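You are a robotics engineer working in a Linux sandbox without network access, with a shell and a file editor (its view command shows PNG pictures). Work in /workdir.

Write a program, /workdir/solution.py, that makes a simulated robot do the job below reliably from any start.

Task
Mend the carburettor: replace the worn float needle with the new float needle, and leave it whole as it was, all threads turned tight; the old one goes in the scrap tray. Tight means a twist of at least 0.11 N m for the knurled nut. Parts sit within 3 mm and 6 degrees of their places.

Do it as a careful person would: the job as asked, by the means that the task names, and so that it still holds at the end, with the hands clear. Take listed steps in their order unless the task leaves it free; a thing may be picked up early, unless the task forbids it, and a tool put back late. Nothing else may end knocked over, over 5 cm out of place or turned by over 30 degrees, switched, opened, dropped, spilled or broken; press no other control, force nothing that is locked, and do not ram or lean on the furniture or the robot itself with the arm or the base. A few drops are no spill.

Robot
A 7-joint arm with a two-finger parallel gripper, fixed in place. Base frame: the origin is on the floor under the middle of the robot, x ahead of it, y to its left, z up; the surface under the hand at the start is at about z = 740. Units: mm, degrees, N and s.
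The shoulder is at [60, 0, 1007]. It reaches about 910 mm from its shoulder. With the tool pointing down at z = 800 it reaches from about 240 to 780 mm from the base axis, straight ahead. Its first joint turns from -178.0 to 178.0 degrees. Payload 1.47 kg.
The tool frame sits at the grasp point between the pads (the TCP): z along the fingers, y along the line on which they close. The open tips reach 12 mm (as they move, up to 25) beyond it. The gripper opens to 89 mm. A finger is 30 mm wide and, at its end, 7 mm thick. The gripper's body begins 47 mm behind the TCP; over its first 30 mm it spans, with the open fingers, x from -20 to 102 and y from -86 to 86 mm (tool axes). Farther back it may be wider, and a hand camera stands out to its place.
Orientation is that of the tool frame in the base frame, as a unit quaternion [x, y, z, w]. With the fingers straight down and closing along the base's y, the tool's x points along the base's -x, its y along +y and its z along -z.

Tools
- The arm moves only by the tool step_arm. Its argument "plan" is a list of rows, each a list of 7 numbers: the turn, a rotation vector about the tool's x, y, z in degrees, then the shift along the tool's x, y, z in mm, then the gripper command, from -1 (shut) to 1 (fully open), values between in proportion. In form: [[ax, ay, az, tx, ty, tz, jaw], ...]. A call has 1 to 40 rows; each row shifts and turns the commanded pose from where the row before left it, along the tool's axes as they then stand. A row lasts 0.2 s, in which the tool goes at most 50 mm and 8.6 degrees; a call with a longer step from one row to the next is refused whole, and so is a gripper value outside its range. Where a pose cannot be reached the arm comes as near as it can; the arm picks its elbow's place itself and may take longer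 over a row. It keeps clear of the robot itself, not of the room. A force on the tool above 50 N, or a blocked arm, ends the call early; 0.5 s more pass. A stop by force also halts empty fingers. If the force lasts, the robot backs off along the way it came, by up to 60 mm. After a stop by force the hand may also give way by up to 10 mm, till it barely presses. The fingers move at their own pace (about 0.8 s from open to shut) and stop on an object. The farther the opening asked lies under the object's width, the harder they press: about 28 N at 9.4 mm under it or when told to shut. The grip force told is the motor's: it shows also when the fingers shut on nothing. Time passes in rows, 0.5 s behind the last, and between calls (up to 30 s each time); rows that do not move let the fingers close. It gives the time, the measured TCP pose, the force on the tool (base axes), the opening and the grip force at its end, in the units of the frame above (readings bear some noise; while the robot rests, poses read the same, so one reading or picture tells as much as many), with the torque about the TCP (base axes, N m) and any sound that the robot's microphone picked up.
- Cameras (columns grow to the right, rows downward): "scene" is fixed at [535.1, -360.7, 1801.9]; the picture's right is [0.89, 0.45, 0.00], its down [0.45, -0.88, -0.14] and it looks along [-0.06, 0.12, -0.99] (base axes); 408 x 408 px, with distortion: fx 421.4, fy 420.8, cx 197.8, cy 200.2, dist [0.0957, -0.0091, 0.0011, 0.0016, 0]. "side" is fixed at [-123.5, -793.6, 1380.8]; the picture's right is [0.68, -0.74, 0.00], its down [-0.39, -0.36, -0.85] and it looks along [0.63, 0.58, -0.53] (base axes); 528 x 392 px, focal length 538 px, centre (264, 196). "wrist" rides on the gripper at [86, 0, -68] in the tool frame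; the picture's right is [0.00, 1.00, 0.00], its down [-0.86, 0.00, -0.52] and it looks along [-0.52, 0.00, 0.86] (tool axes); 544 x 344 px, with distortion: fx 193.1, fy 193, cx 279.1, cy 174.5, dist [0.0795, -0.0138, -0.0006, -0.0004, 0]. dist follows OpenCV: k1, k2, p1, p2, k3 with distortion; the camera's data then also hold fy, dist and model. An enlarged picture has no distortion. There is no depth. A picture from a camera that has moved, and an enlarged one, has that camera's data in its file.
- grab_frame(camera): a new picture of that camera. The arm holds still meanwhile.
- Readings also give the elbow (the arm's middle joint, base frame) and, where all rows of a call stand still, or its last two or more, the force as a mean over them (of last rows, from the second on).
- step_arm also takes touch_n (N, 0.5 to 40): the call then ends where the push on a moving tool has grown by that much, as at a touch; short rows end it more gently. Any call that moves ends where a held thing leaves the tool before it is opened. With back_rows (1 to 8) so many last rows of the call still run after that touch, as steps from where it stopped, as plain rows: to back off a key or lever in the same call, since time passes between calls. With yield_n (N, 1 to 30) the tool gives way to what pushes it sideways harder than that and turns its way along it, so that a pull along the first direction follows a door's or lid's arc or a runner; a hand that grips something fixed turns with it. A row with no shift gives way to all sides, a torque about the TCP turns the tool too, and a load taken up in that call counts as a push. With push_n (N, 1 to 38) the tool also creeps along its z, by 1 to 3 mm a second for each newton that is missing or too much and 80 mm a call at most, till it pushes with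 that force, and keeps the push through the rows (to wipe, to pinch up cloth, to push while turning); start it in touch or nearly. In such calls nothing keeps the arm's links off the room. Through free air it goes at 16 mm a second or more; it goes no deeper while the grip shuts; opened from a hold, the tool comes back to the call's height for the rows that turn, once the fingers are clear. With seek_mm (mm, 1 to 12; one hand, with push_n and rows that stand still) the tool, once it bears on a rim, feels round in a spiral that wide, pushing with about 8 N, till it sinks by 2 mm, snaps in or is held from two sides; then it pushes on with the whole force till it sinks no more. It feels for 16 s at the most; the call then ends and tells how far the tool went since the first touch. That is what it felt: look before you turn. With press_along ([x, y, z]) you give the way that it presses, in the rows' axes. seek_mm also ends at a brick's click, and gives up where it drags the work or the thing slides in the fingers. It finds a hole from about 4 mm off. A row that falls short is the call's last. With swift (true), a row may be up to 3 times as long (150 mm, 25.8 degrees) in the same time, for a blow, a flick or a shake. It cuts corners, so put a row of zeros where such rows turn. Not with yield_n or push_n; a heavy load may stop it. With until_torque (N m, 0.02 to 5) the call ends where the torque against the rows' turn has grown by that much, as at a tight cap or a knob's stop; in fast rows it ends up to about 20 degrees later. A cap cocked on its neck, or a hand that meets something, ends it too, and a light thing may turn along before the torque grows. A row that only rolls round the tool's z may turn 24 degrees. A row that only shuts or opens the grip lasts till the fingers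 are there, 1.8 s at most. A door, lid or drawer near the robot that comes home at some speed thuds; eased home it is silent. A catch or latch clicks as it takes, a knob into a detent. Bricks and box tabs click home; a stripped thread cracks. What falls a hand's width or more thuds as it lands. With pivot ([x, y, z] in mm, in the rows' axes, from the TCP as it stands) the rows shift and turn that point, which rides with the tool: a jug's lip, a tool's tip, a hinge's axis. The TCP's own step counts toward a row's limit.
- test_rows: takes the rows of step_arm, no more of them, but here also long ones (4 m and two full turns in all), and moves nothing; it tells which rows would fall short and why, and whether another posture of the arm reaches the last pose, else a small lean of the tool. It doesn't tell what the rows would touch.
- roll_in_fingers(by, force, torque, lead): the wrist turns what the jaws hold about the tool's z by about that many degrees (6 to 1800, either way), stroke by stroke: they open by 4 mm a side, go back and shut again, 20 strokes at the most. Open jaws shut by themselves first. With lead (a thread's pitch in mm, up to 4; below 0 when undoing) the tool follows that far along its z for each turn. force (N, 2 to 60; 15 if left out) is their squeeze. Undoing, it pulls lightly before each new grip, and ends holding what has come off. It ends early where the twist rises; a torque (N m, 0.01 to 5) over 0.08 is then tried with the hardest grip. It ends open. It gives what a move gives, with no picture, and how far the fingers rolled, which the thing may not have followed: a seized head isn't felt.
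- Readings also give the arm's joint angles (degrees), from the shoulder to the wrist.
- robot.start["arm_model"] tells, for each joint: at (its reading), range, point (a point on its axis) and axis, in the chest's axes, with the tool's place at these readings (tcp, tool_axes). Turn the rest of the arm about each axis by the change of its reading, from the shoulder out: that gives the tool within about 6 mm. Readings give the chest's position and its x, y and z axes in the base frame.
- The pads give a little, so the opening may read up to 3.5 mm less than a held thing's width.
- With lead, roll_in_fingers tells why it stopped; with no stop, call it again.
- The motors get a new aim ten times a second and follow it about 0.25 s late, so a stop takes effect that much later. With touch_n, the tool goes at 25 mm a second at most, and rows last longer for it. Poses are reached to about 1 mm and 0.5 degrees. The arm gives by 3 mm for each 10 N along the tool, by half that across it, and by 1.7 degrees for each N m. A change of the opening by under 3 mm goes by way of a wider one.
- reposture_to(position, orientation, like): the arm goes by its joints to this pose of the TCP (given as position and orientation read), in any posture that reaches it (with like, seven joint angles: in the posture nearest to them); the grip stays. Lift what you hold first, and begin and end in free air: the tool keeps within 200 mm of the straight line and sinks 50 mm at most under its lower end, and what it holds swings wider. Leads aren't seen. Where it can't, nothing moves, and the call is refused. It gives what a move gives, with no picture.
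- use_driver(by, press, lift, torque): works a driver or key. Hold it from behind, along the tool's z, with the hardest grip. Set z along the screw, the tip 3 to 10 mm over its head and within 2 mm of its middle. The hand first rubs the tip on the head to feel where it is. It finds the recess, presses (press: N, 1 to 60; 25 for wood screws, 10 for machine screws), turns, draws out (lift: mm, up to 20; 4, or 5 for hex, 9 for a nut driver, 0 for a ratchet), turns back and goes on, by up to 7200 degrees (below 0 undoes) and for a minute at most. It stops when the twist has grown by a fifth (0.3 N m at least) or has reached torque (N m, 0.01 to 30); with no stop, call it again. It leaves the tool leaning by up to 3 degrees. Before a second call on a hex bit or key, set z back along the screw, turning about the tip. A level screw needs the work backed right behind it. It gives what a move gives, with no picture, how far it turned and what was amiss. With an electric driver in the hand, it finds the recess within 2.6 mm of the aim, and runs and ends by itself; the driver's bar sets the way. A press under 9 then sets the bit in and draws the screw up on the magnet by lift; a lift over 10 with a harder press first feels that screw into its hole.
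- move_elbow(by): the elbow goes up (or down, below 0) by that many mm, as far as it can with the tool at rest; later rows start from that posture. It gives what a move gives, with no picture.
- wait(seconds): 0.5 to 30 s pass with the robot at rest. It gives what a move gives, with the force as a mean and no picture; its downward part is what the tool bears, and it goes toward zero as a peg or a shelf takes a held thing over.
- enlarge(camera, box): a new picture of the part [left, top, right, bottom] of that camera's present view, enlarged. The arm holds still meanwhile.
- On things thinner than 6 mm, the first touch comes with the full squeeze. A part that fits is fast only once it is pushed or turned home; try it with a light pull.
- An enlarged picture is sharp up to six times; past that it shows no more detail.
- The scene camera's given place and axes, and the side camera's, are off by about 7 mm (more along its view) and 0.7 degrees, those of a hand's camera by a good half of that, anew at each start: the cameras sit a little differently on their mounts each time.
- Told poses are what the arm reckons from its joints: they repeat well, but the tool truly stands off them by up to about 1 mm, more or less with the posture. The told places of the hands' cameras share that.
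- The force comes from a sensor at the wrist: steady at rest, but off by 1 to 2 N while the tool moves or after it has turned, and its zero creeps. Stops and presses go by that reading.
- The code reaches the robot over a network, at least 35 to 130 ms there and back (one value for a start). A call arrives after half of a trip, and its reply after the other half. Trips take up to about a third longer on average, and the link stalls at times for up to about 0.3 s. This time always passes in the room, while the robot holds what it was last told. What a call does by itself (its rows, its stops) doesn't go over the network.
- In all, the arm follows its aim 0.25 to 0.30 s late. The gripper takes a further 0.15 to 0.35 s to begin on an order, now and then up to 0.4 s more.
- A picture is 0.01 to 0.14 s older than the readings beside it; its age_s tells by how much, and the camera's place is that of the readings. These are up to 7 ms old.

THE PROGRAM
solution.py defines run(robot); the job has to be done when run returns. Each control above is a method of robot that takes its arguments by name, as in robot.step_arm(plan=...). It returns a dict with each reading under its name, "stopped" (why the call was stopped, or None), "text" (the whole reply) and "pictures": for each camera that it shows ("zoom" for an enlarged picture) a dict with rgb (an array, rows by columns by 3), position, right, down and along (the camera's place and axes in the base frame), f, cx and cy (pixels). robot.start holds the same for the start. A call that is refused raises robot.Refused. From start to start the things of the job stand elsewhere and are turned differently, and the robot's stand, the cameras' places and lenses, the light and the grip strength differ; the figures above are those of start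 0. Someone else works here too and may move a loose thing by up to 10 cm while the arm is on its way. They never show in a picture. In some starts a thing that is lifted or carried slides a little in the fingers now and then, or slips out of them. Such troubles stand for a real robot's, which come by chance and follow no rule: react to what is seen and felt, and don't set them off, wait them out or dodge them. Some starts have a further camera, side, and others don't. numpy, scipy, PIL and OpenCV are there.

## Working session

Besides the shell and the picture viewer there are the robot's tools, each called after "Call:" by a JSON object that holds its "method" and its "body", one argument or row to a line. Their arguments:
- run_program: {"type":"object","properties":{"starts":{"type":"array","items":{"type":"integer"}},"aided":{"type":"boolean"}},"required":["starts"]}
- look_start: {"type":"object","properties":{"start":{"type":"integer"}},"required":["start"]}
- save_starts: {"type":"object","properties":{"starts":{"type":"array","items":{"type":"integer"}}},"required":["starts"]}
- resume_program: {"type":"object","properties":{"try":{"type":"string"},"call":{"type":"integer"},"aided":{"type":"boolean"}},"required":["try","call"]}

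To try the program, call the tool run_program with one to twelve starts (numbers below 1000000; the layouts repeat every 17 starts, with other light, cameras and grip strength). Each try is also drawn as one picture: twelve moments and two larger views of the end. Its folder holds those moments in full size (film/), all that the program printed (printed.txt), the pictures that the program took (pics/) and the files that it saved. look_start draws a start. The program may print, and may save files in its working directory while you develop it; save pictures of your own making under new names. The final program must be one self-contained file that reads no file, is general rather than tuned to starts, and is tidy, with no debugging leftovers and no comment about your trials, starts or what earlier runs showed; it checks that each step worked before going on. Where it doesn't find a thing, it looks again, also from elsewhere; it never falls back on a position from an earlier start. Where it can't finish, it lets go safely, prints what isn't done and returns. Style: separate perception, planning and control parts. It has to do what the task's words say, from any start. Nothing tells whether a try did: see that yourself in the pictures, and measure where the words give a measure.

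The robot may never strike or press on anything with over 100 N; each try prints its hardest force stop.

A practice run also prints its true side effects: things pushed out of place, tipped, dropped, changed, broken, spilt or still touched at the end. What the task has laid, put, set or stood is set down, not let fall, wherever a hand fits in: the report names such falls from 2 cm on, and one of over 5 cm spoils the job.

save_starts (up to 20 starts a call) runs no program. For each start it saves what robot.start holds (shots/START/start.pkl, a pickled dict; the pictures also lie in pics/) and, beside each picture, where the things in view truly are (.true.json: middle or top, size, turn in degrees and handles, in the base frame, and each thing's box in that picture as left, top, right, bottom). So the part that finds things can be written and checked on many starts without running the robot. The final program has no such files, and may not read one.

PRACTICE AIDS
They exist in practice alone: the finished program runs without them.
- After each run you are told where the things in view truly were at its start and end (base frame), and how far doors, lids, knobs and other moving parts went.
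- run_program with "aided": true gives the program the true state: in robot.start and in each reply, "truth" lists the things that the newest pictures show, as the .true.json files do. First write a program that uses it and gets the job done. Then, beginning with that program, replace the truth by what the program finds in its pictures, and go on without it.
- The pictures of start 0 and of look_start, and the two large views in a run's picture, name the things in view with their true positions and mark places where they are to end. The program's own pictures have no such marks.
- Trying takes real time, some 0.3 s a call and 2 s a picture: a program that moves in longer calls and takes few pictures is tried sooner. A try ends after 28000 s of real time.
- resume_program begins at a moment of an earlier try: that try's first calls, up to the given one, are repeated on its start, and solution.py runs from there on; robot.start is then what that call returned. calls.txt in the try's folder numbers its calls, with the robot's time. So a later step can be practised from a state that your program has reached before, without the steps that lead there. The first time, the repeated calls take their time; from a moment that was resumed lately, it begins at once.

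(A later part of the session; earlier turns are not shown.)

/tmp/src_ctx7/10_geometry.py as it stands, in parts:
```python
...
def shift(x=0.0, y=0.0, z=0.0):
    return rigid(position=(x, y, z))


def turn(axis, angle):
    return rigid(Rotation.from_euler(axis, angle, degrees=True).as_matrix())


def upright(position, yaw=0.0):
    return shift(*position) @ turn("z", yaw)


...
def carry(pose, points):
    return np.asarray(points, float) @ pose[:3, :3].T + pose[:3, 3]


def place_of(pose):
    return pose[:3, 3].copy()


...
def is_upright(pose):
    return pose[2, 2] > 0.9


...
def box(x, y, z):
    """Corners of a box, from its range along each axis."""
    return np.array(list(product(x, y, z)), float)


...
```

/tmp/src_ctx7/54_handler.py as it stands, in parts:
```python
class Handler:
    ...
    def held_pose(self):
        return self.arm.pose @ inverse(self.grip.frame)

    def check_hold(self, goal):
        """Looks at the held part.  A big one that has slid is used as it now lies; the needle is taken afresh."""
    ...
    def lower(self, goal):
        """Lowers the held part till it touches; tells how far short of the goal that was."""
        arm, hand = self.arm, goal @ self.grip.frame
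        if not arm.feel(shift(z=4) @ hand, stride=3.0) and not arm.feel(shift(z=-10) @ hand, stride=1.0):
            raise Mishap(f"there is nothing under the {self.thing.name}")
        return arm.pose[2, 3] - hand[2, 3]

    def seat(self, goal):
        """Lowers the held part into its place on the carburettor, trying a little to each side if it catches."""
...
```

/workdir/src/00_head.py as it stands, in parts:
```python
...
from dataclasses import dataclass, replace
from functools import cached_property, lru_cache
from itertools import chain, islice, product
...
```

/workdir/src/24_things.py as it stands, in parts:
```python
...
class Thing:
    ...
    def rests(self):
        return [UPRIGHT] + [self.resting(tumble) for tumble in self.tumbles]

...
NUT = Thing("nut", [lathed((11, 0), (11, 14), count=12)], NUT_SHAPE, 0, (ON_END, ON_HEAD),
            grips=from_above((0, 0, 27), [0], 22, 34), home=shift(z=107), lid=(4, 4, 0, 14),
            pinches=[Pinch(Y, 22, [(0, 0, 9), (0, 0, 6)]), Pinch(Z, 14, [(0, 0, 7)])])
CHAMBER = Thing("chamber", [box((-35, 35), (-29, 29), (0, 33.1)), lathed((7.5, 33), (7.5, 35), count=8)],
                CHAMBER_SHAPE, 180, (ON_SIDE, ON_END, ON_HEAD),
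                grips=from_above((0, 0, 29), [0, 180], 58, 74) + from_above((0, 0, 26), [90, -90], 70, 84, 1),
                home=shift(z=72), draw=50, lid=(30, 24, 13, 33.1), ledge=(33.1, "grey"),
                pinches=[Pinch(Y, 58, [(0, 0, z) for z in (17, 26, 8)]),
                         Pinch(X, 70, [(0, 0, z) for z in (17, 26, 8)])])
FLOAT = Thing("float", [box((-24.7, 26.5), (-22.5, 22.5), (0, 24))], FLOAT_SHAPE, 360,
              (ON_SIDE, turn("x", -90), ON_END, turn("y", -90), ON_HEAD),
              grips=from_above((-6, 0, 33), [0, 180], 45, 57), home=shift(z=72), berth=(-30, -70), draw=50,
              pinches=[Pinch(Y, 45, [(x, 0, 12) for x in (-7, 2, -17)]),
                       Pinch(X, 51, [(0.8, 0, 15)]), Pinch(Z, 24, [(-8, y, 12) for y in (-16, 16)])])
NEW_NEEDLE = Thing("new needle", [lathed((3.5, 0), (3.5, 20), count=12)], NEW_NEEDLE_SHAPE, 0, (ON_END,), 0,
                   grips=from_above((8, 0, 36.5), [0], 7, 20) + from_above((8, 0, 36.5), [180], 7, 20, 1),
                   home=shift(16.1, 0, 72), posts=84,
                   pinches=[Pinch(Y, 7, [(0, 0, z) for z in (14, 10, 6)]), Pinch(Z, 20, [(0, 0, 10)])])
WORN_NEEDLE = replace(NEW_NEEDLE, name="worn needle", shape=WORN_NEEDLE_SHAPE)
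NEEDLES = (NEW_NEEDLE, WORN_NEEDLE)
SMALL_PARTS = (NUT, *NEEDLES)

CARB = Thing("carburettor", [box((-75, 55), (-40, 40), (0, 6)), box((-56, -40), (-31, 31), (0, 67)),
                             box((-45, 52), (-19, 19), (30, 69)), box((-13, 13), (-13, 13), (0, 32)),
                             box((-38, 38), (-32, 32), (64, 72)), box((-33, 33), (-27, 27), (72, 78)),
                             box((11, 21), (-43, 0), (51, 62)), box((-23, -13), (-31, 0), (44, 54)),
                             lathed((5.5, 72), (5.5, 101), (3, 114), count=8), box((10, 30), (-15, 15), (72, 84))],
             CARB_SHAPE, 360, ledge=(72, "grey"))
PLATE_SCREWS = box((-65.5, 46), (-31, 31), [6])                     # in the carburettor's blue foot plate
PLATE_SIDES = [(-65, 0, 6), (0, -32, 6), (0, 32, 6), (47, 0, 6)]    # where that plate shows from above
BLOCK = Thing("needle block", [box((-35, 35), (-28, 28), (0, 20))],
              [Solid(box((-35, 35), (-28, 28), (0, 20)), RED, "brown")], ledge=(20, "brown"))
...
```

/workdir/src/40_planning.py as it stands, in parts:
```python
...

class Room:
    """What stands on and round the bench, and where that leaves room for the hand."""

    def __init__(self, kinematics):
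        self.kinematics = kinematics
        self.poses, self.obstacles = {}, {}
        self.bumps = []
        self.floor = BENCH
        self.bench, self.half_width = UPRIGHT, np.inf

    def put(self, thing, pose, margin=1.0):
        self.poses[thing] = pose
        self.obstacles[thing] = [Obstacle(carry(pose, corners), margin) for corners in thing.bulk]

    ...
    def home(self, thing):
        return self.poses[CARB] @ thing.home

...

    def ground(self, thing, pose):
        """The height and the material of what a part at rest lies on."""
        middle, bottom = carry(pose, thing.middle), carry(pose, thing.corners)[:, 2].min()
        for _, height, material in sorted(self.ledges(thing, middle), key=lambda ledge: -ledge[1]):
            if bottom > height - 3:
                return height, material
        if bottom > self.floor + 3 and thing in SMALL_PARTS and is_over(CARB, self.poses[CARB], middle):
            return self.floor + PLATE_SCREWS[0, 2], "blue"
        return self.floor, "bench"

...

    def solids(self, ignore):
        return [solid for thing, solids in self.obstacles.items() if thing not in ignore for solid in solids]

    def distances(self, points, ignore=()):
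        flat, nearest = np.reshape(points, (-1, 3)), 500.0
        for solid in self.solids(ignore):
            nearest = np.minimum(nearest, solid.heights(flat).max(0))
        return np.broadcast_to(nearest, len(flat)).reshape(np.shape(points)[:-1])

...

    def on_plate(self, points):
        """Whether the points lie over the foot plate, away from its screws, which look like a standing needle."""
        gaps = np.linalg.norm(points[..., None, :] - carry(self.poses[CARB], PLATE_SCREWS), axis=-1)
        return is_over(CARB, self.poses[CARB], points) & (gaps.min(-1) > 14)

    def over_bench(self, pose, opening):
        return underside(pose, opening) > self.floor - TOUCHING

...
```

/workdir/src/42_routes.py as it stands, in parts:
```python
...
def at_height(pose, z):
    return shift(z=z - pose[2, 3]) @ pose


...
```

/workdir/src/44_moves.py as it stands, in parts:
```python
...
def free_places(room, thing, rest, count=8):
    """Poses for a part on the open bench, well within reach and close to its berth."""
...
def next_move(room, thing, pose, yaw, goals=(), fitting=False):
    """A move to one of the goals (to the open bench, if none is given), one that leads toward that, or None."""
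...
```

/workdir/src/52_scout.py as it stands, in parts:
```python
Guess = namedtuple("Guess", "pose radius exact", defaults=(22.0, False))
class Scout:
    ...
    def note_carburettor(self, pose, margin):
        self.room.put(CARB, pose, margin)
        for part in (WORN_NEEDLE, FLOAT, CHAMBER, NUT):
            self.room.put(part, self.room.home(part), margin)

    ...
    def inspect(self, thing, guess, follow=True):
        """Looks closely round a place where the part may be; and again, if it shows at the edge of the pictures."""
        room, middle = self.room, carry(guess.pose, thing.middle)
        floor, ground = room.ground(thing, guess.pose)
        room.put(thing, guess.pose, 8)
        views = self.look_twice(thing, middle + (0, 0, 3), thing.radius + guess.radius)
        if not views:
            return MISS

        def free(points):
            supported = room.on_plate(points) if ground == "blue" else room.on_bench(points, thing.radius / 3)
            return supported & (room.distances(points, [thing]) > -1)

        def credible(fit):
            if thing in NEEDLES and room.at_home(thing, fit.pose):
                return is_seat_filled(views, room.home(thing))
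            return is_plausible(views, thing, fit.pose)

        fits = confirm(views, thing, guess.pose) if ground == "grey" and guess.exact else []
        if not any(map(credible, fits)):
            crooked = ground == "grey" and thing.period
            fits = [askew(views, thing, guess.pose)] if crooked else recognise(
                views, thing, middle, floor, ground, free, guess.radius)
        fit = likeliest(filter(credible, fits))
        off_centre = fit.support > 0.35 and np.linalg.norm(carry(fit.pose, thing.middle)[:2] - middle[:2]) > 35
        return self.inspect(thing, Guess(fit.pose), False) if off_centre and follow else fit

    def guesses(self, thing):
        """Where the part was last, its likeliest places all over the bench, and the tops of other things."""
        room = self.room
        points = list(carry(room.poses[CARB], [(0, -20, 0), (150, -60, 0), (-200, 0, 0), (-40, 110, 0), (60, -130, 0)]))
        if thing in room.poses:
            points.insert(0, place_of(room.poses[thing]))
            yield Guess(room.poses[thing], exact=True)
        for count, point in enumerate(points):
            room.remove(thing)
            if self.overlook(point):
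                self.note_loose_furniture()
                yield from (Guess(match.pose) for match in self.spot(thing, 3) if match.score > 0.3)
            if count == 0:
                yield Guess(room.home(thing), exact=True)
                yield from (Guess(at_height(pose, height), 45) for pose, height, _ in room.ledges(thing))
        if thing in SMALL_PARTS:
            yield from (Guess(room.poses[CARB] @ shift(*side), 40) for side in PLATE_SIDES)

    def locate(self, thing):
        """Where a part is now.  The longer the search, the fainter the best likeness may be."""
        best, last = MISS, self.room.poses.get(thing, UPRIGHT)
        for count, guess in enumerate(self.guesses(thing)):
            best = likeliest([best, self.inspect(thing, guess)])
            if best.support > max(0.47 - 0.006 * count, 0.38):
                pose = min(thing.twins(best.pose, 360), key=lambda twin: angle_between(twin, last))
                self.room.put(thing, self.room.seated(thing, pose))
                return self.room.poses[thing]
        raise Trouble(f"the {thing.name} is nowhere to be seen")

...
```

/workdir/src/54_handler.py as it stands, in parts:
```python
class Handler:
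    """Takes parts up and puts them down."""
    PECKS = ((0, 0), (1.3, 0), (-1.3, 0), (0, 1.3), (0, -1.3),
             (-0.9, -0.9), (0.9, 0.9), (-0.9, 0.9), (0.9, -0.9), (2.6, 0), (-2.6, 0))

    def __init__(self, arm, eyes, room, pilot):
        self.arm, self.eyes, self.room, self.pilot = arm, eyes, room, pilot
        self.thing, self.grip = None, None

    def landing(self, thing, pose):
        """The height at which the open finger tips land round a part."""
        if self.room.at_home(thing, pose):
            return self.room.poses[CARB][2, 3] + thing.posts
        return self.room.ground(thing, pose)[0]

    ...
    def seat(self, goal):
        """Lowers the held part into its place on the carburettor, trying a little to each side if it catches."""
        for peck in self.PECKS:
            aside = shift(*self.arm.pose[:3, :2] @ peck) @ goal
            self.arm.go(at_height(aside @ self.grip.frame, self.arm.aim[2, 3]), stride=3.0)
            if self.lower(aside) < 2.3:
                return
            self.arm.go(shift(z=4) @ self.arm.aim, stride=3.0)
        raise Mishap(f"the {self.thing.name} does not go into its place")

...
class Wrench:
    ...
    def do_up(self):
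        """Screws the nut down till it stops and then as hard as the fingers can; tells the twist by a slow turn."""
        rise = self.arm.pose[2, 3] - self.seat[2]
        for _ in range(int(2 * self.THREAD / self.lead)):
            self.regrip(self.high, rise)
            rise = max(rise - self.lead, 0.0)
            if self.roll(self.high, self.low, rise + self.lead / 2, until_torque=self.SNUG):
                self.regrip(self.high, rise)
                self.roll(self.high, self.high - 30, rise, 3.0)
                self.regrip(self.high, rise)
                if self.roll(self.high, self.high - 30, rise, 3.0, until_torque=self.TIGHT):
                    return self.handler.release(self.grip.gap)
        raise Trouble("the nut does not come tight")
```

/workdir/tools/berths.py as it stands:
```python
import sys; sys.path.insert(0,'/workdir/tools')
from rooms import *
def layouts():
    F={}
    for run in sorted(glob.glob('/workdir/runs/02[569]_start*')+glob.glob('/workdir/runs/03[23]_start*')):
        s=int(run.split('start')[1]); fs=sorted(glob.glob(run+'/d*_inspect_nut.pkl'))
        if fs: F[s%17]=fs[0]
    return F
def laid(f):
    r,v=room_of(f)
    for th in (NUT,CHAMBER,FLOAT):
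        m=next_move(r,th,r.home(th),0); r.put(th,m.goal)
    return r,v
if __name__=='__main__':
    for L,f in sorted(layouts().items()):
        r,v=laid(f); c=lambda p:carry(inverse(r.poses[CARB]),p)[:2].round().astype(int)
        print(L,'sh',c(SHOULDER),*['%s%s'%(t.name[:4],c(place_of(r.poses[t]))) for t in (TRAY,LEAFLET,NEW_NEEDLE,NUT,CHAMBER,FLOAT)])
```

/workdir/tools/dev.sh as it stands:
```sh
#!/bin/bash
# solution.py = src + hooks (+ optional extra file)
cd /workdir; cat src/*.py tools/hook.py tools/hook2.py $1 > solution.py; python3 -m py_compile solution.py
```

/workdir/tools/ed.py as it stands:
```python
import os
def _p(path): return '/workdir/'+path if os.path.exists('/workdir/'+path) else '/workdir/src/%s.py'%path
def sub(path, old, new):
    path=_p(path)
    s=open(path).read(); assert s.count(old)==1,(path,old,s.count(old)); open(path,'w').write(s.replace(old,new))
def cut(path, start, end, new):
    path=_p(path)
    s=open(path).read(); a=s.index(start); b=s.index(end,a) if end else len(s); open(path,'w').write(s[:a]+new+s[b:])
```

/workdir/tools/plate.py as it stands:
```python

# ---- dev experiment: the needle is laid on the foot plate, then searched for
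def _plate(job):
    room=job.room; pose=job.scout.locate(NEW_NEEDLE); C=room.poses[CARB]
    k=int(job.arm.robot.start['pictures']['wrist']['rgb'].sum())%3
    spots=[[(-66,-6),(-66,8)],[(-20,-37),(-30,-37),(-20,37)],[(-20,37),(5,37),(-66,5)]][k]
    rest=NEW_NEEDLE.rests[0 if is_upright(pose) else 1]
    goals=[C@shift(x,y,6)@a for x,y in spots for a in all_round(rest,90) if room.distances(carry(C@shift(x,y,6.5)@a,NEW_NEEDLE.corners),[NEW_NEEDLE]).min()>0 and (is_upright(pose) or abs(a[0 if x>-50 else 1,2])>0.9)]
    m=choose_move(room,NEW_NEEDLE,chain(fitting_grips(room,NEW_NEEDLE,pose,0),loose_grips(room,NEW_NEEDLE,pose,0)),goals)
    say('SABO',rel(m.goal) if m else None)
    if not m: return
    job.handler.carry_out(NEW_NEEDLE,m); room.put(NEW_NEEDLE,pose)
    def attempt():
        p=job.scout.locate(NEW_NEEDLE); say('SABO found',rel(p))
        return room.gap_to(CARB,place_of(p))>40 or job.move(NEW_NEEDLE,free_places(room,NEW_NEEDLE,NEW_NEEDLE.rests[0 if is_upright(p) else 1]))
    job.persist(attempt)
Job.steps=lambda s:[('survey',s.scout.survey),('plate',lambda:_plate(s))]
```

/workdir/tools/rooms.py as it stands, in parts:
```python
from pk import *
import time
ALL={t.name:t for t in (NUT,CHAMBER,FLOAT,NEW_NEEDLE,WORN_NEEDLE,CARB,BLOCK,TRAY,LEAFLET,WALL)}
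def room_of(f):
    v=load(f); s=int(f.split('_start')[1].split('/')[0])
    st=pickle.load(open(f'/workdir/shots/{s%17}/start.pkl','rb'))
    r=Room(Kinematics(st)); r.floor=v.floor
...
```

Call:
{"method": "run_program", "body": {
  "starts": [0,1,2,3,5,14],
  "aided": true
}}

```text
start 0: the program ran to its end; ended at 426 s after 224 calls; force stops 0; side effects: none; picture: runs/034_start0/film.png
truly, at the start (base frame, mm): new float needle middle [550.0, 105.0, 750.0], turned -127.0 degrees; float chamber middle [455.0, -135.0, 829.0], turned -90.0 degrees; knurled nut middle [455.0, -135.0, 854.0], turned -90.0 degrees; carb scrap top [550.0, -158.0, 744.0], turned -91.0 degrees; scrap tray middle [550.0, -158.0, 752.0], turned -91.0 degrees; needle block middle [505.0, 35.0, 750.0], turned -90.0 degrees; carburettor leaflet middle [585.0, -465.0, 873.0], turned -93.0 degrees
truly, at the end (base frame, mm): new float needle middle [426.0, 15.0, 750.0], turned -60.0 degrees; float chamber middle [455.0, -135.0, 829.0], turned -90.0 degrees; knurled nut middle [455.0, -135.0, 854.0], turned -90.0 degrees; carb scrap top [550.0, -158.0, 744.0], turned -91.0 degrees; needle block middle [505.0, 35.0, 750.0], turned -90.0 degrees; scrap tray middle [550.0, -158.0, 752.0], turned -91.0 degrees
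[224 t426] END cpu 61 j3max 52 j7max 159

start 1: the program ran to its end; ended at 61 s after 35 calls; force stops 0; side effects: none; picture: runs/034_start1/film.png
truly, at the start (base frame, mm): new float needle middle [412.0, 259.0, 743.0], turned -162.0 degrees; float chamber middle [453.0, 332.0, 829.0], turned -45.0 degrees; knurled nut middle [453.0, 332.0, 854.0], turned -45.0 degrees; carb scrap top [573.0, 170.0, 744.0], turned -45.0 degrees; scrap tray middle [573.0, 170.0, 752.0], turned -45.0 degrees
truly, at the end (base frame, mm): new float needle middle [412.0, 259.0, 743.0], turned -162.0 degrees; float chamber middle [453.0, 332.0, 829.0], turned -45.0 degrees; knurled nut middle [453.0, 332.0, 854.0], turned -45.0 degrees; carb scrap top [573.0, 170.0, 744.0], turned -45.0 degrees; scrap tray middle [573.0, 170.0, 752.0], turned -45.0 degrees; needle block middle [368.0, 488.0, 750.0], turned -45.0 degrees; carburettor leaflet middle [794.0, 172.0, 873.0], turned -45.0 degrees
[35 t61] END cpu 17 j3max 44 j7max 151

start 2: the program ran to its end; ended at 62 s after 35 calls; force stops 0; side effects: none; picture: runs/034_start2/film.png
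truly, at the start (base frame, mm): new float needle middle [459.0, 144.0, 743.0], turned 106.0 degrees; float chamber middle [455.0, -85.0, 829.0], turned -90.0 degrees; knurled nut middle [455.0, -85.0, 854.0], turned -90.0 degrees; carb scrap top [425.0, -285.0, 744.0], turned -90.0 degrees; scrap tray middle [425.0, -285.0, 752.0], turned -90.0 degrees; carburettor leaflet middle [597.0, -386.0, 873.0], turned -91.0 degrees
truly, at the end (base frame, mm): new float needle middle [459.0, 144.0, 743.0], turned 106.0 degrees; float chamber middle [455.0, -85.0, 829.0], turned -90.0 degrees; knurled nut middle [455.0, -85.0, 854.0], turned -90.0 degrees; carb scrap top [425.0, -285.0, 744.0], turned -90.0 degrees; needle block middle [505.0, 85.0, 750.0], turned -90.0 degrees
[35 t62] END cpu 18 j3max 16 j7max 131

start 3: the program ran to its end; ended at 403 s after 201 calls; force stops 0; side effects: none; picture: runs/034_start3/film.png
truly, at the start (base frame, mm): new float needle middle [472.0, 432.0, 750.0], turned -162.0 degrees; float chamber middle [523.0, 191.0, 829.0], turned -45.0 degrees; knurled nut middle [523.0, 191.0, 854.0], turned -45.0 degrees; carb scrap top [578.0, 289.0, 744.0], turned 62.0 degrees; needle block middle [438.0, 346.0, 750.0], turned -45.0 degrees; scrap tray middle [578.0, 289.0, 752.0], turned 62.0 degrees
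truly, at the end (base frame, mm): new float needle middle [396.0, 277.0, 750.0], turned -47.0 degrees; float chamber middle [523.0, 191.0, 829.0], turned -45.0 degrees; knurled nut middle [523.0, 191.0, 854.0], turned -45.0 degrees; carb scrap top [578.0, 289.0, 744.0], turned 62.0 degrees; needle block middle [438.0, 346.0, 750.0], turned -45.0 degrees; scrap tray middle [578.0, 289.0, 752.0], turned 62.0 degrees
[201 t403] END cpu 61 j3max 53 j7max 159

start 5: the program ran to its end; ended at 371 s after 207 calls; force stops 0; side effects: none; picture: runs/034_start5/film.png
truly, at the start (base frame, mm): new float needle middle [540.0, -18.0, 750.0], turned -8.0 degrees; float chamber middle [405.0, -185.0, 829.0], turned -90.0 degrees; knurled nut middle [405.0, -185.0, 854.0], turned -90.0 degrees; carb scrap top [375.0, -385.0, 744.0], turned -90.0 degrees; scrap tray middle [375.0, -385.0, 752.0], turned -90.0 degrees; carburettor leaflet middle [541.0, -518.0, 873.0], turned -90.0 degrees
truly, at the end (base frame, mm): new float needle middle [391.0, 69.0, 750.0], turned -7.0 degrees; float chamber middle [405.0, -185.0, 829.0], turned -90.0 degrees; knurled nut middle [405.0, -185.0, 854.0], turned -90.0 degrees; carb scrap top [375.0, -385.0, 744.0], turned -90.0 degrees; needle block middle [455.0, -15.0, 750.0], turned -90.0 degrees
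[207 t371] END cpu 62 j3max 61 j7max 161

start 14: the program ran to its end; ended at 61 s after 35 calls; force stops 0; side effects: none; picture: runs/034_start14/film.png
truly, at the start (base frame, mm): new float needle middle [348.0, 369.0, 743.0], turned -141.0 degrees; float chamber middle [417.0, 297.0, 829.0], turned -45.0 degrees; knurled nut middle [417.0, 297.0, 854.0], turned -45.0 degrees; carb scrap top [537.0, 134.0, 744.0], turned -45.0 degrees; scrap tray middle [537.0, 134.0, 752.0], turned -45.0 degrees
truly, at the end (base frame, mm): new float needle middle [348.0, 369.0, 743.0], turned -141.0 degrees; float chamber middle [417.0, 297.0, 829.0], turned -45.0 degrees; knurled nut middle [417.0, 297.0, 854.0], turned -45.0 degrees; carb scrap top [537.0, 134.0, 744.0], turned -45.0 degrees; needle block middle [332.0, 453.0, 750.0], turned -45.0 degrees; scrap tray middle [537.0, 134.0, 752.0], turned -45.0 degrees
[35 t61] END cpu 17 j3max 44 j7max 138
```

```bash
cd /workdir && for s in 0 3 5; do echo == $s; awk -F'[][ ]' '$2>=34' runs/034_start$s/said.txt | grep -v "note_loose\|spot \| 0.00 " | cut -c1-150; done; grep SABO runs/034_start{1,2,14}/said.txt
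```

```text
== 0
[34 t58] recognise new needle 0.58 [-240.3   94.3    0. ] y89 up1.00 err [ 0.1 -0.2  0. ] true tilt 0 next 0.20/0 d017
[34 t58] SABO [-66.   8.   6.] y-0 up1.00
[39 t70] take new needle yaw 89 tilt 0 op 6.9
[42 t80] lower new needle [-66.   8.   6.] y-0 up1.00 yaw -180 tilt 0 short -1.0
[64 t115] recognise new needle 0.23 [-47.1 -43.8   0.1] y90 up1.00 err [-51.6 -19.9  -4.9] true tilt 0 next - d030
[72 t128] recognise new needle 0.24 [57.2  7.5  0.1] y90 up1.00 err [  -0.7 -124.3   -4.9] true tilt 0 next - d032
[78 t138] confirm new needle 0.11 [15.2  0.9 72. ] y-0 up1.00 err [ -7.1 -82.3  67. ] d034
[92 t162] recognise new needle 0.42 [42.2 47.7  4.2] y91 up1.00 err [  39.5 -109.5   -0.9] true tilt 0 next 0.33/1 d040
[118 t215] recognise new needle 0.27 [-375.7 -197.8    0.1] y90 up1.00  true tilt 0 next 0.20/1 d053
[143 t260] recognise new needle 0.32 [ 13.3 -46.7   0.1] y90 up1.00  true tilt 0 next 0.26/1 d066
[147 t268] recognise new needle 0.27 [69.1 -4.4  0.1] y91 up1.00  true tilt 0 next 0.19/0 d068
[151 t279] recognise new needle 0.25 [-23.8 -28.8   3.6] y-94 up0.00  true tilt 0 next 0.25/0 d070
[163 t299] recognise new needle 0.33 [-36.6 -44.8   0.1] y89 up1.00  true tilt 0 next 0.22/0 d079
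[163 t299] try_travel NO WAY
[167 t306] recognise new needle 0.20 [-48.3  41.8   0.1] y90 up1.00 err [ 33.9 -19.   -4.9] true tilt 0 next 0.19/1 d081
[179 t323] recognise new needle 0.22 [52.7  6.7  0.1] y88 up1.00  true tilt 0 next - d090
[196 t360] recognise new needle 0.21 [100.1  80.4   0.1] y90 up1.00  true tilt 0 next 0.15/0 d101
[200 t371] recognise new needle 0.30 [  8.5 -48.5   0.1] y91 up1.00  true tilt 0 next 0.23/0 d103
[204 t383] recognise new needle 0.26 [-22.  -27.9   3.6] y-98 up0.00  true tilt 0 next 0.26/0 d105
[208 t391] recognise new needle 0.71 [-66.4   8.5   6.1] y85 up1.00 err [ 0.7 -0.7  1.1] true tilt 0 next 0.42/1 d107
[208 t391] SABO found [-66.4   8.5   6.1] y85 up1.00
[214 t407] take new needle yaw 175 tilt 0 op 7.1
[217 t415] lower new needle [-150.   -30.     0.1] y-30 up1.00 yaw 150 tilt 0 short 1.4
[223 t424] recognise new needle 0.58 [-149.9  -29.2    0.1] y89 up1.00 err [ 0.4 -0.1  0.1] true tilt 0 next 0.19/0 d109
[223 t424] SABO found [-149.9  -29.2    0.1] y89 up1.00
[224 t426] END cpu 61 j3max 52 j7max 159
== 3
[34 t57] recognise new needle 0.58 [-207.   133.7   -0. ] y44 up1.00 err [-0.6 -0.   0.1] true tilt 0 next 0.18/0 d017
[34 t57] SABO [-66.   8.   6.] y0 up1.00
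[39 t70] take new needle yaw 29 tilt 0 op 6.8
[42 t82] lower new needle [-66.   8.   6.] y0 up1.00 yaw -180 tilt 0 short -2.0
[69 t141] recognise new needle 0.23 [-14.5  43.5   3.5] y-15 up0.00  true tilt 0 next - d031
[75 t150] confirm new needle 0.08 [15.9 -0.9 72.1] y0 up1.00  d033
[75 t150] try_travel NO WAY
[101 t197] recognise new needle 0.26 [-357.7 -194.     0. ] y45 up1.00  true tilt 0 next 0.21/1 d048
[119 t230] recognise new needle 0.29 [ 14.3 -45.5   0. ] y45 up1.00  true tilt 0 next 0.25/1 d059
[123 t238] recognise new needle 0.32 [69.1 -2.6  0. ] y45 up1.00  true tilt 0 next 0.21/1 d061
[127 t248] recognise new needle 0.25 [-39.6 -72.1   0. ] y45 up1.00 err [-38.9 -74.9  -4.9] true tilt 0 next 0.15/1 d063
[143 t276] recognise new needle 0.20 [-48.5 -40.    0. ] y44 up1.00 err [-22.4 -46.   -4.9] true tilt 0 next 0.18/1 d074
[155 t287] try_travel NO WAY
[160 t306] recognise new needle 0.18 [60.8  6.   0. ] y45 up1.00  true tilt 0 next - d085
[176 t338] recognise new needle 0.20 [-21.7 -50.9   0. ] y45 up1.00  true tilt 0 next 0.19/1 d096
[181 t355] recognise new needle 0.25 [62.7 -2.   0. ] y45 up1.00  true tilt 0 next - d098
[186 t368] recognise new needle 0.69 [-65.5   7.8   6.1] y39 up1.00 err [-0.6 -0.2  1.1] true tilt 0 next 0.44/1 d100
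[186 t368] SABO found [-65.5   7.8   6.1] y39 up1.00
[191 t383] take new needle yaw 174 tilt -10 op 6.8
[194 t392] lower new needle [-150.  -30.    0.] y-45 up1.00 yaw 135 tilt -10 short 1.0
[200 t400] recognise new needle 0.59 [-150.3  -29.2    0.1] y45 up1.00 err [ 0.3 -0.3  0.1] true tilt 0 next 0.18/0 d102
[200 t400] SABO found [-150.3  -29.2    0.1] y45 up1.00
[201 t403] END cpu 61 j3max 53 j7max 159
== 5
[37 t60] recognise new needle 0.58 [-166.9  134.9    0.1] y90 up1.00 err [0.  0.2 0.2] true tilt 0 next 0.21/0 d017
[37 t60] SABO [-66.   5.   6.] y-0 up1.00
[42 t74] take new needle yaw 150 tilt 0 op 6.8
[45 t82] lower new needle [-66.   5.   6.] y-0 up1.00 yaw -180 tilt 0 short 0.1
[63 t110] try_travel NO WAY
[72 t127] recognise new needle 0.26 [58.   4.   0.2] y92 up1.00  true tilt 0 next - d030
[78 t137] confirm new needle 0.17 [16.5 -0.3 71.6] y-0 up1.00  d032
[119 t205] recognise new needle 0.32 [ 13.2 -45.1   0.2] y91 up1.00  true tilt 0 next - d058
[123 t212] recognise new needle 0.27 [59.3 -4.5  0.2] y90 up1.00  true tilt 0 next 0.20/0 d060
[128 t225] recognise new needle 0.20 [-28.2 -50.6   3.7] y84 up0.00  true tilt 0 next 0.19/1 d062
[140 t246] recognise new needle 0.31 [-37.3 -44.1   0.2] y89 up1.00  true tilt 0 next 0.24/0 d071
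[140 t246] try_travel NO WAY
[144 t252] recognise new needle 0.23 [-29.1  39.4   0.2] y90 up1.00 err [ 33.6 -35.7  -4.7] true tilt 0 next 0.22/1 d073
[152 t258] try_travel NO WAY
[160 t274] recognise new needle 0.35 [60.6  4.7  0.2] y91 up1.00  true tilt 0 next 0.20/0 d082
[179 t306] recognise new needle 0.23 [-19.3 -49.2   0.2] y90 up1.00  true tilt 0 next 0.22/1 d093
[188 t326] recognise new needle 0.29 [ 78.6 -16.8   0.2] y90 up1.00  true tilt 0 next 0.17/1 d095
[192 t337] recognise new needle 0.70 [-65.    5.7   6.2] y87 up1.00 err [-0.1  0.2  1.3] true tilt 0 next 0.42/1 d097
[192 t337] SABO found [-65.    5.7   6.2] y87 up1.00
[197 t352] take new needle yaw 177 tilt -10 op 6.8
[200 t360] lower new needle [-255.   -15.     0.2] y-30 up1.00 yaw 150 tilt -10 short 1.3
[206 t369] recognise new needle 0.57 [-254.1  -14.2    0.1] y88 up1.00 err [-0.2  0.3  0.2] true tilt 0 next 0.20/0 d099
[206 t369] SABO found [-254.1  -14.2    0.1] y88 up1.00
[207 t371] END cpu 62 j3max 61 j7max 161
runs/034_start1/said.txt:[34 t58] SABO None
runs/034_start2/said.txt:[34 t58] SABO None
runs/034_start14/said.txt:[34 t58] SABO None
```

```bash
cd /workdir && cat > /tmp/t.py <<'E'
import sys; sys.path.insert(0,'/workdir/tools')
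from berths import *
rng=np.random.default_rng(0); F=layouts(); th=NEW_NEEDLE
for L in (2,7,12):
    r,v=laid(F[L]); C=r.poses[CARB]; out=[]
    for x,y,yaw in [(-66,0,90),(-62,10,90),(-66,-10,20),(-66,15,60),(-20,-36,0),(-10,35,10),(0,-30,80),(48,0,90),(45,-15,30),(20,30,170),(-30,-20,45)]:
        for k in (0,1):
            p=C@shift(x,y,6)@turn('z',yaw)@th.rests[k]; r.put(th,p); t0=time.time()
            m=next_move(r,th,p,0,[r.home(th)] if k==0 else free_places(r,th,th.rests[1]),k==0)
            out.append('%s%s'%((x,y) if k==0 else '',{Move:'M',Shove:'S'}.get(type(m),'-')))
    print(L,' '.join(out))
E
timeout 560 python3 /tmp/t.py
```

```text
(no output)
```

```bash
cd /workdir && sed -i "s/out.append(\(.*\))$/print(L,(x,y,yaw),'lying' if k else 'standing',{Move:'M',Shove:'S'}.get(type(m),'-'),round(time.time()-t0),flush=True)/; s/for L in (2,7,12)/for L in (7,)/" /tmp/t.py && timeout 300 python3 /tmp/t.py
```

```text
7 (-66, 0, 90) standing S 18
7 (-66, 0, 90) lying M 0
7 (-62, 10, 90) standing S 18
7 (-62, 10, 90) lying M 0
7 (-66, -10, 20) standing S 19
7 (-66, -10, 20) lying M 0
7 (-66, 15, 60) standing S 18
7 (-66, 15, 60) lying S 2
7 (-20, -36, 0) standing - 16
7 (-20, -36, 0) lying - 3
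7 (-10, 35, 10) standing - 13
7 (-10, 35, 10) lying - 2
7 (0, -30, 80) standing - 13
7 (0, -30, 80) lying - 3
7 (48, 0, 90) standing - 15
7 (48, 0, 90) lying - 4
7 (45, -15, 30) standing - 17
7 (45, -15, 30) lying - 4
7 (20, 30, 170) standing - 15
7 (20, 30, 170) lying - 4
7 (-30, -20, 45) standing - 12
7 (-30, -20, 45) lying - 3
7 
```

```bash
cd /workdir && python3 - <<'E'
import sys; sys.path.insert(0,'tools')
from ed import *
cut('24_things','PLATE_SCREWS =','BLOCK = Thing(','''FOOT = Thing("end of the foot plate, between its screws", [box((-9.5, 9.5), (-18, 18), (0, 6))],
             home=shift(x=-65.5), ledge=(6, "blue"))
''')
sub('24_things','SMALL_PARTS = (NUT, *NEEDLES)\n','')
cut('40_planning','    def on_plate(self','    def over_bench','')
cut('40_planning','    def ground(self, thing, pose):','    def solids(self','''    def ledges(self, thing):
        """The tops of other things on which a part can lie."""
        return [Ground(pose[2, 3] + other.ledge[0], other.ledge[1], place_of(pose), partial(is_over, other, pose))
                for other, pose in self.poses.items()
                if other.ledge and other is not thing and is_upright(pose) and thing.radius < 1.5 * other.radius]

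    def ground(self, thing, pose):
        """What a part at rest lies on."""
        middle, bottom = carry(pose, thing.middle), carry(pose, thing.corners)[:, 2].min()
        bench = Ground(self.floor, "bench", middle, partial(self.on_bench, inset=thing.radius / 3))
        ledges = [ledge for ledge in self.ledges(thing) if ledge.bears(middle) and bottom > ledge.height - 3]
        return max(ledges, key=lambda ledge: ledge.height, default=bench)

''')
sub('40_planning','''class Room:
''','''Ground = namedtuple("Ground", "height material middle bears")     # `bears` tells which points lie over it


class Room:
''')
sub('00_head','cached_property, lru_cache','cached_property, lru_cache, partial')
sub('52_scout','''        floor, ground = room.ground(thing, guess.pose)
''','''        floor, ground, _, bears = room.ground(thing, guess.pose)
''')
cut('52_scout','            supported = room.on_plate','\n        def credible','''            return bears(points) & (room.distances(points, [thing]) > -1)
''')
cut('52_scout','                yield from (Guess(at_height(pose, height), 45)','\n    def locate(','''                yield from (Guess(upright((*ledge.middle[:2], ledge.height)), 45) for ledge in room.ledges(thing))
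''')
sub('52_scout','for part in (WORN_NEEDLE, FLOAT, CHAMBER, NUT):','for part in (FOOT, WORN_NEEDLE, FLOAT, CHAMBER, NUT):')
sub('54_handler','return self.room.ground(thing, pose)[0]','return self.room.ground(thing, pose).height')
E
grep -n "ledges\|ground(" src/*.py | cut -c1-150; sed -n '/def guesses/,/def locate(/p' src/52_scout.py
```

```text
src/40_planning.py:144:    def ledges(self, thing):
src/40_planning.py:150:    def ground(self, thing, pose):
src/40_planning.py:154:        ledges = [ledge for ledge in self.ledges(thing) if ledge.bears(middle) and bottom > ledge.height - 3]
src/40_planning.py:155:        return max(ledges, key=lambda ledge: ledge.height, default=bench)
src/52_scout.py:135:        floor, ground, _, bears = room.ground(thing, guess.pose)
src/52_scout.py:172:                yield from (Guess(upright((*ledge.middle[:2], ledge.height)), 45) for ledge in room.ledges(thing))
src/54_handler.py:14:        return self.room.ground(thing, pose).height
    def guesses(self, thing):
        """Where the part was last, its likeliest places all over the bench, and the tops of other things."""
        room = self.room
        points = list(carry(room.poses[CARB], [(0, -20, 0), (150, -60, 0), (-200, 0, 0), (-40, 110, 0), (60, -130, 0)]))
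        if thing in room.poses:
            points.insert(0, place_of(room.poses[thing]))
            yield Guess(room.poses[thing], exact=True)
        for count, point in enumerate(points):
            room.remove(thing)
            if self.overlook(point):
                self.note_loose_furniture()
                yield from (Guess(match.pose) for match in self.spot(thing, 3) if match.score > 0.3)
            if count == 0:
                yield Guess(room.home(thing), exact=True)
                yield from (Guess(upright((*ledge.middle[:2], ledge.height)), 45) for ledge in room.ledges(thing))

    def locate(self, thing):
```

```bash
cd /workdir && python3 - <<'E'
import sys; sys.path.insert(0,'tools')
from ed import *
sub('40_planning','"height material middle bears"','"height material pose bears"')
sub('40_planning','other.ledge[1], place_of(pose), partial','other.ledge[1], pose, partial')
sub('40_planning','"bench", middle, partial','"bench", self.bench, partial')
sub('52_scout','Guess(upright((*ledge.middle[:2], ledge.height)), 45)','Guess(at_height(ledge.pose, ledge.height), 45)')
sub('tools/plate.py',"k=int(job.arm.robot.start['pictures']['wrist']['rgb'].sum())%3","k=0")
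sub('tools/rooms.py',"CARB,BLOCK","CARB,FOOT,BLOCK")
E
tools/dev.sh tools/plate.py
```

```text
(no output)
```

Call:
{"method": "run_program", "body": {
  "starts": [1,2,7],
  "aided": true
}}

```text
start 1: the program ran to its end; ended at 62 s after 35 calls; force stops 0; side effects: none; picture: runs/035_start1/film.png
truly, at the start (base frame, mm): new float needle middle [412.0, 259.0, 743.0], turned -162.0 degrees; float chamber middle [453.0, 332.0, 829.0], turned -45.0 degrees; knurled nut middle [453.0, 332.0, 854.0], turned -45.0 degrees; carb scrap top [573.0, 170.0, 744.0], turned -45.0 degrees; scrap tray middle [573.0, 170.0, 752.0], turned -45.0 degrees
truly, at the end (base frame, mm): new float needle middle [412.0, 259.0, 743.0], turned -162.0 degrees; float chamber middle [453.0, 332.0, 829.0], turned -45.0 degrees; knurled nut middle [453.0, 332.0, 854.0], turned -45.0 degrees; carb scrap top [573.0, 170.0, 744.0], turned -45.0 degrees; scrap tray middle [573.0, 170.0, 752.0], turned -45.0 degrees; needle block middle [368.0, 488.0, 750.0], turned -45.0 degrees; carburettor leaflet middle [794.0, 172.0, 873.0], turned -45.0 degrees
[35 t62] END cpu 18 j3max 44 j7max 151

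start 2: the program ran to its end; ended at 184 s after 94 calls; force stops 0; side effects: none; picture: runs/035_start2/film.png
truly, at the start (base frame, mm): new float needle middle [459.0, 144.0, 743.0], turned 106.0 degrees; float chamber middle [455.0, -85.0, 829.0], turned -90.0 degrees; knurled nut middle [455.0, -85.0, 854.0], turned -90.0 degrees; carb scrap top [425.0, -285.0, 744.0], turned -90.0 degrees; scrap tray middle [425.0, -285.0, 752.0], turned -90.0 degrees; carburettor leaflet middle [597.0, -386.0, 873.0], turned -91.0 degrees
truly, at the end (base frame, mm): new float needle middle [425.0, 66.0, 743.0], turned 60.0 degrees; float chamber middle [455.0, -85.0, 829.0], turned -90.0 degrees; knurled nut middle [455.0, -85.0, 854.0], turned -90.0 degrees; carb scrap top [425.0, -285.0, 744.0], turned -90.0 degrees; needle block middle [505.0, 85.0, 750.0], turned -90.0 degrees; scrap tray middle [425.0, -285.0, 752.0], turned -90.0 degrees
[94 t184] END cpu 31 j3max 23 j7max 131

start 7: the program ran to its end; ended at 190 s after 92 calls; force stops 0; side effects: none; picture: runs/035_start7/film.png
truly, at the start (base frame, mm): float chamber middle [453.0, 262.0, 829.0], turned -45.0 degrees; knurled nut middle [453.0, 262.0, 854.0], turned -45.0 degrees; carb scrap top [516.0, 362.0, 744.0], turned -138.0 degrees
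truly, at the end (base frame, mm): new float needle middle [325.0, 346.0, 750.0], turned 15.0 degrees; float chamber middle [453.0, 262.0, 829.0], turned -45.0 degrees; knurled nut middle [453.0, 262.0, 854.0], turned -45.0 degrees; carb scrap top [516.0, 362.0, 744.0], turned -138.0 degrees; needle block middle [368.0, 417.0, 750.0], turned -45.0 degrees; scrap tray middle [516.0, 362.0, 752.0], turned -138.0 degrees
[92 t190] END cpu 34 j3max 42 j7max 138
```

```bash
cd /workdir && for s in 2 7; do echo == $s; awk -F'[][ ]' '$2>=34' runs/035_start$s/said.txt | grep -v "note_loose\|spot \| 0.00 " | cut -c1-150; done
```

```text
== 2
[34 t58] recognise new needle 0.68 [-231.2   13.2    3.7] y-73 up0.00 err [-0.7  0.1  0.3] true tilt 90 next 0.48/0 d017
[34 t58] SABO [-66.    4.    9.5] y-90 up0.00
[40 t74] take new needle yaw -163 tilt -0 op 20.1
[43 t83] lower new needle [-66.    4.    9.5] y-90 up0.00 yaw -180 tilt 0 short -0.3
[61 t113] recognise new needle 0.24 [-64.    3.1   4. ] y174 up0.00 err [ 8.9  8.7 -4.4] true tilt 90 next 0.20/1 d028
[65 t122] try_travel NO WAY
[69 t129] confirm new needle 0.13 [15.9 -0.5 72.1] y0 up1.00 err [  4.4 -81.1  73.7] d032
[77 t148] recognise new needle 0.84 [-65.9   5.    9.5] y-90 up0.00 err [-0.2  0.8  1.1] true tilt 90 next 0.64/1 d036
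[77 t148] SABO found [-65.9   5.    9.5] y-90 up0.00
[84 t164] take new needle yaw 180 tilt 0 op 20.1
[87 t172] lower new needle [-145.   -21.3    4. ] y-120 up0.00 yaw 150 tilt 0 short -0.1
[93 t181] recognise new needle 0.69 [-145.2  -21.1    3.8] y-120 up0.00 err [ 0.  -0.   0.4] true tilt 90 next 0.46/0 d038
[93 t181] SABO found [-145.2  -21.1    3.8] y-120 up0.00
[94 t184] END cpu 31 j3max 23 j7max 131
== 7
[34 t57] recognise new needle 0.59 [ 95.3 -31.1   0.5] y43 up1.00 err [-0.7 -1.  -0.7] true tilt 0 next 0.19/0 d017
[34 t57] SABO [-66.   8.   6.] y0 up1.00
[39 t73] take new needle yaw -2 tilt 0 op 6.8
[43 t90] lower new needle [-66.   8.   6.] y0 up1.00 yaw -180 tilt 0 short -0.3
[65 t129] recognise new needle 0.27 [66.  -2.9  0.5] y45 up1.00  true tilt 0 next 0.24/1 d028
[69 t137] recognise new needle 0.34 [67.7 27.4  0.5] y47 up1.00  true tilt 0 next 0.25/1 d030
[73 t145] confirm new needle 0.16 [15.  -1.4 72.3] y0 up1.00  d032
[73 t145] try_travel NO WAY
[77 t154] recognise new needle 0.68 [-63.7   8.6   6. ] y40 up1.00 err [-0.1 -0.2 -0.2] true tilt 0 next 0.49/1 d034
[77 t154] SABO found [-63.7   8.6   6. ] y40 up1.00
[82 t170] take new needle yaw 175 tilt -10 op 6.8
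[85 t179] lower new needle [-150.   -30.     0.5] y-45 up1.00 yaw 135 tilt -10 short 0.9
[91 t188] recognise new needle 0.59 [-150.1  -29.6    0.4] y43 up1.00 err [-0.4 -0.8 -0.8] true tilt 0 next 0.19/0 d036
[91 t188] SABO found [-150.1  -29.6    0.4] y43 up1.00
[92 t190] END cpu 34 j3max 42 j7max 138
```

```bash
cd /workdir && grep -h "slide_in_hand" runs/033_start{151,153,154,158}/said.txt /dev/null | cut -c1-100; grep "slide_in_hand" runs/0{29,33}_start*/said.txt | awk '{print $4,$5}' | sort | awk '{a[$1]=a[$1]" "$2} END{for(k in a) print k, a[k]}' | cut -c1-420; sed -n '/^31[0-9] \|^32[0-3] /p' runs/033_start154/log.txt | cut -c1-190
```

```text
[107 t200] slide_in_hand nut 0.75 shift [ 0.6 -0.   0.6]  d021
[126 t239] slide_in_hand chamber 0.47 shift [-0.1 -0.   1.4]  d026
[145 t275] slide_in_hand float 0.66 shift [ 0.1 -0.   1.3]  d031
[214 t410] slide_in_hand float 0.58 shift [-0.5  0.   1.3]  d051
[238 t454] slide_in_hand chamber 0.48 shift [ 0.3 -0.   0. ]  d056
[272 t507] slide_in_hand nut 0.68 shift [ 0.8  0.  -0.3]  d061
[107 t199] slide_in_hand nut 0.78 shift [ 1.  -0.  -0.5]  d021
[126 t236] slide_in_hand chamber 0.46 shift [-0.4  0.  -0.3]  d026
[145 t273] slide_in_hand float 0.66 shift [ 0.4 -0.   0.3]  d031
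[219 t414] slide_in_hand float 0.60 shift [ 0.3 -0.   0.7]  d051
[239 t453] slide_in_hand chamber 0.53 shift [-0.3  0.   0.3]  d056
[279 t500] slide_in_hand chamber 0.49 shift [-0.3  0.   4.2]  d057
[295 t530] slide_in_hand chamber 0.49 shift [0.6 0.  0.1]  d060
[317 t569] slide_in_hand nut 0.76 shift [-0.5 -0.  -0.4]  d065
[147 t301] slide_in_hand nut 0.76 shift [-0.4 -0.   0.7]  d027
[166 t340] slide_in_hand chamber 0.44 shift [ 0.2 -0.  -0. ]  d032
[185 t379] slide_in_hand float 0.59 shift [-0.3 -0.   0.8]  d037
[259 t528] slide_in_hand float 0.41 shift [ 0.2 -0.   0.7]  d057
[293 t593] slide_in_hand chamber 0.47 shift [ 0.3 -0.   0.8]  d066
[313 t631] slide_in_hand nut 0.57 shift [0.1 0.  2.3]  d071
[351 t676] slide_in_hand nut 0.75 shift [ 0.4 -0.   8.4]  d072
[367 t706] slide_in_hand nut 0.58 shift [ 1.1 -0.  -0.1]  d075
[106 t204] slide_in_hand nut 0.74 shift [ 0.6 -0.  -0.2]  d021
[125 t244] slide_in_hand chamber 0.52 shift [-0.1 -0.   0.8]  d026
[144 t282] slide_in_hand float 0.65 shift [-0.2 -0.   0.4]  d031
[221 t436] slide_in_hand chamber 0.55 shift [0.1 0.  6.2]  d059
[262 t487] slide_in_hand chamber 0.58 shift [-0.3 -0.   4.3]  d060
[278 t518] slide_in_hand chamber 0.55 shift [-0.9 -0.   6.2]  d063
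[336 t644] slide_in_hand chamber 0.52 shift [-0.6 -0.   0.8]  d074
[390 t740] slide_in_hand float 0.61 shift [-0.   0.   0.6]  d084
nut  0.53 0.57 0.58 0.58 0.58 0.60 0.61 0.61 0.62 0.65 0.66 0.68 0.70 0.70 0.71 0.72 0.72 0.72 0.73 0.73 0.73 0.73 0.73 0.73 0.74 0.74 0.74 0.74 0.74 0.75 0.75 0.75 0.75 0.75 0.75 0.75 0.76 0.76 0.76 0.76 0.76 0.76 0.76 0.76 0.76 0.77 0.78
chamber  0.39 0.43 0.44 0.45 0.45 0.45 0.46 0.46 0.46 0.46 0.46 0.46 0.47 0.47 0.47 0.47 0.47 0.47 0.47 0.48 0.48 0.48 0.48 0.48 0.49 0.49 0.49 0.49 0.49 0.49 0.49 0.49 0.49 0.50 0.50 0.50 0.50 0.51 0.52 0.52 0.52 0.52 0.52 0.52 0.53 0.53 0.53 0.54 0.54 0.54 0.54 0.55 0.55 0.58
float  0.38 0.40 0.40 0.40 0.40 0.41 0.42 0.42 0.52 0.53 0.54 0.57 0.57 0.57 0.57 0.58 0.58 0.58 0.58 0.58 0.58 0.58 0.59 0.59 0.59 0.60 0.60 0.60 0.61 0.61 0.62 0.62 0.62 0.63 0.63 0.64 0.64 0.64 0.64 0.64 0.64 0.64 0.65 0.65 0.66 0.66 0.66
310 t625 step_arm set_opening<squeeze<take<g n1 {} p[282.1 460.1 767.4] a[135.1  -0. ] F[ 0.  -0.1  0. ] T[0.01, -0.01, 0.0] op21.6 g29 j[ 19.  -60.7] 
311 t627 step_arm follow<feel<lift<take n6 {'touch_n': 12.0} p[282.8 460.3 798.4] a[135.   -0.1] F[-0.1 -0.1 -0.5] T[0.02, -0.01, 0.0] op21.6 g28 j[ 20.6 -62.2] 
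312 t631 step_arm follow<go<try_travel<g n17 {} p[452.5 331.9 910.4] a[130.3  -0.1] F[ 0.1  0.  -0.4] T[0.01, 0.02, -0.01] op21.6 g28 j[ 14.9 -87.3] 
314 t632 step_arm follow<go<seat<start_thread n1 {} p[452.4 332.  910.4] a[130.3  -0.1] F[ 0.1  0.  -0.3] T[0.01, 0.01, 0.0] op21.6 g28 j[ 14.9 -87.3] 
315 t635 step_arm follow<feel<lower<g n9 {'touch_n': 3.0} p[452.3 332.4 884.2] a[130.3  -0.1] F[-0.5  0.4 -0.4] T[-0.02, 0.0, 0.0] op21.6 g28 j[ 14.9 -86.7] 
316 t636 step_arm follow<feel<lower<g n15 {'touch_n': 3.0} p[452.  332.7 883.2] a[130.3  -0.1] F[-0.3  0.   0.2] T[0.02, 0.01, 0.0] op21.6 g28 j[ 14.9 -86.6] stopped in row 3: TOUCH
317 t637 step_arm follow<go<seat<start_thread n2 {} p[452.  332.7 887.6] a[130.3  -0.1] F[-0.6  0.1 -0.6] T[-0.01, -0.1, 0.0] op21.6 g28 j[ 14.9 -86.7] 
318 t638 step_arm follow<go<seat<start_thread n1 {} p[451.4 333.7 887. ] a[130.3  -0.1] F[-0.1 -0.1 -0.3] T[0.02, -0.01, -0.01] op21.6 g28 j[ 15.  -86.5] 
319 t639 step_arm follow<feel<lower<g n2 {'touch_n': 3.0} p[451.5 333.1 883.4] a[130.3  -0.1] F[ 0.5 -0.3  0.2] T[0.04, 0.01, -0.01] op21.6 g28 j[ 14.9 -86.6] stopped in row 2: TOUCH
320 t640 step_arm follow<go<seat<start_thread n2 {} p[451.5 333.2 887.5] a[130.3  -0.1] F[-0.3  0.  -0.4] T[0.0, -0.04, 0.0] op21.6 g28 j[ 15.  -86.6] 
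321 t641 step_arm follow<go<seat<start_thread n1 {} p[452.4 330.9 887.3] a[130.3  -0.1] F[-0.1  0.  -0.3] T[0.01, -0.01, 0.0] op21.6 g28 j[ 14.9 -86.9] 
322 t642 step_arm follow<feel<lower<g n2 {'touch_n': 3.0} p[453.4 331.6 885.4] a[130.3  -0.1] F[1.  0.3 2.4] T[0.01, 0.01, 0.0] op21.6 g28 j[ 14.9 -86.8] 
323 t644 step_arm follow<feel<lower<g n14 {'touch_n': 3.0} p[453.3 331.5 885.4] a[130.3  -0. ] F[-0.2  0.1  0.9] T[-0.02, -0.01, 0.0] op21.6 g28 j[ 14.9 -86.8] stopped in row 3: TOUCH
```

```bash
cd /workdir && python3 - <<'E'
import sys; sys.path.insert(0,'tools')
from ed import *
sub('54_handler','''        """Lowers the held part into its place on the carburettor, trying a little to each side if it catches."""
        for peck in self.PECKS:''','''        """Lowers the held part into its place on the carburettor.

        If it ends too high, it may have slid in the fingers; else it has caught, and is tried a little to each side.
        """
        for peck in self.PECKS:''')
sub('54_handler','''            if self.lower(aside) < 2.3:
                return
''','''            if self.lower(aside) > self.SEATED and not any(peck) and self.thing not in NEEDLES:
                self.check_hold(goal)
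            if self.held_pose()[2, 3] - goal[2, 3] < self.SEATED:
                return
''')
sub('54_handler','''    PECKS = ((0, 0)''','''    SEATED = 2.3        # a part that stops no farther over its place than this is in it
    PECKS = ((0, 0)''')
sub('54_handler','''        rise = self.arm.pose[2, 3] - self.seat[2]
''','''        rise = min(self.arm.pose[2, 3] - self.seat[2], self.THREAD)
''')
E
tools/dev.sh; grep -h "lower" runs/033_start*/said.txt | grep -v "\[-[0-9][0-9]\|\[ *[0-9][0-9][0-9]" | awk '{n=$4; if(n=="new"||n=="worn") n=n" needle"; a[n]=a[n]" "$NF} END{for(k in a) print k, a[k]}' | cut -c1-400
```

```text
(no output)
```

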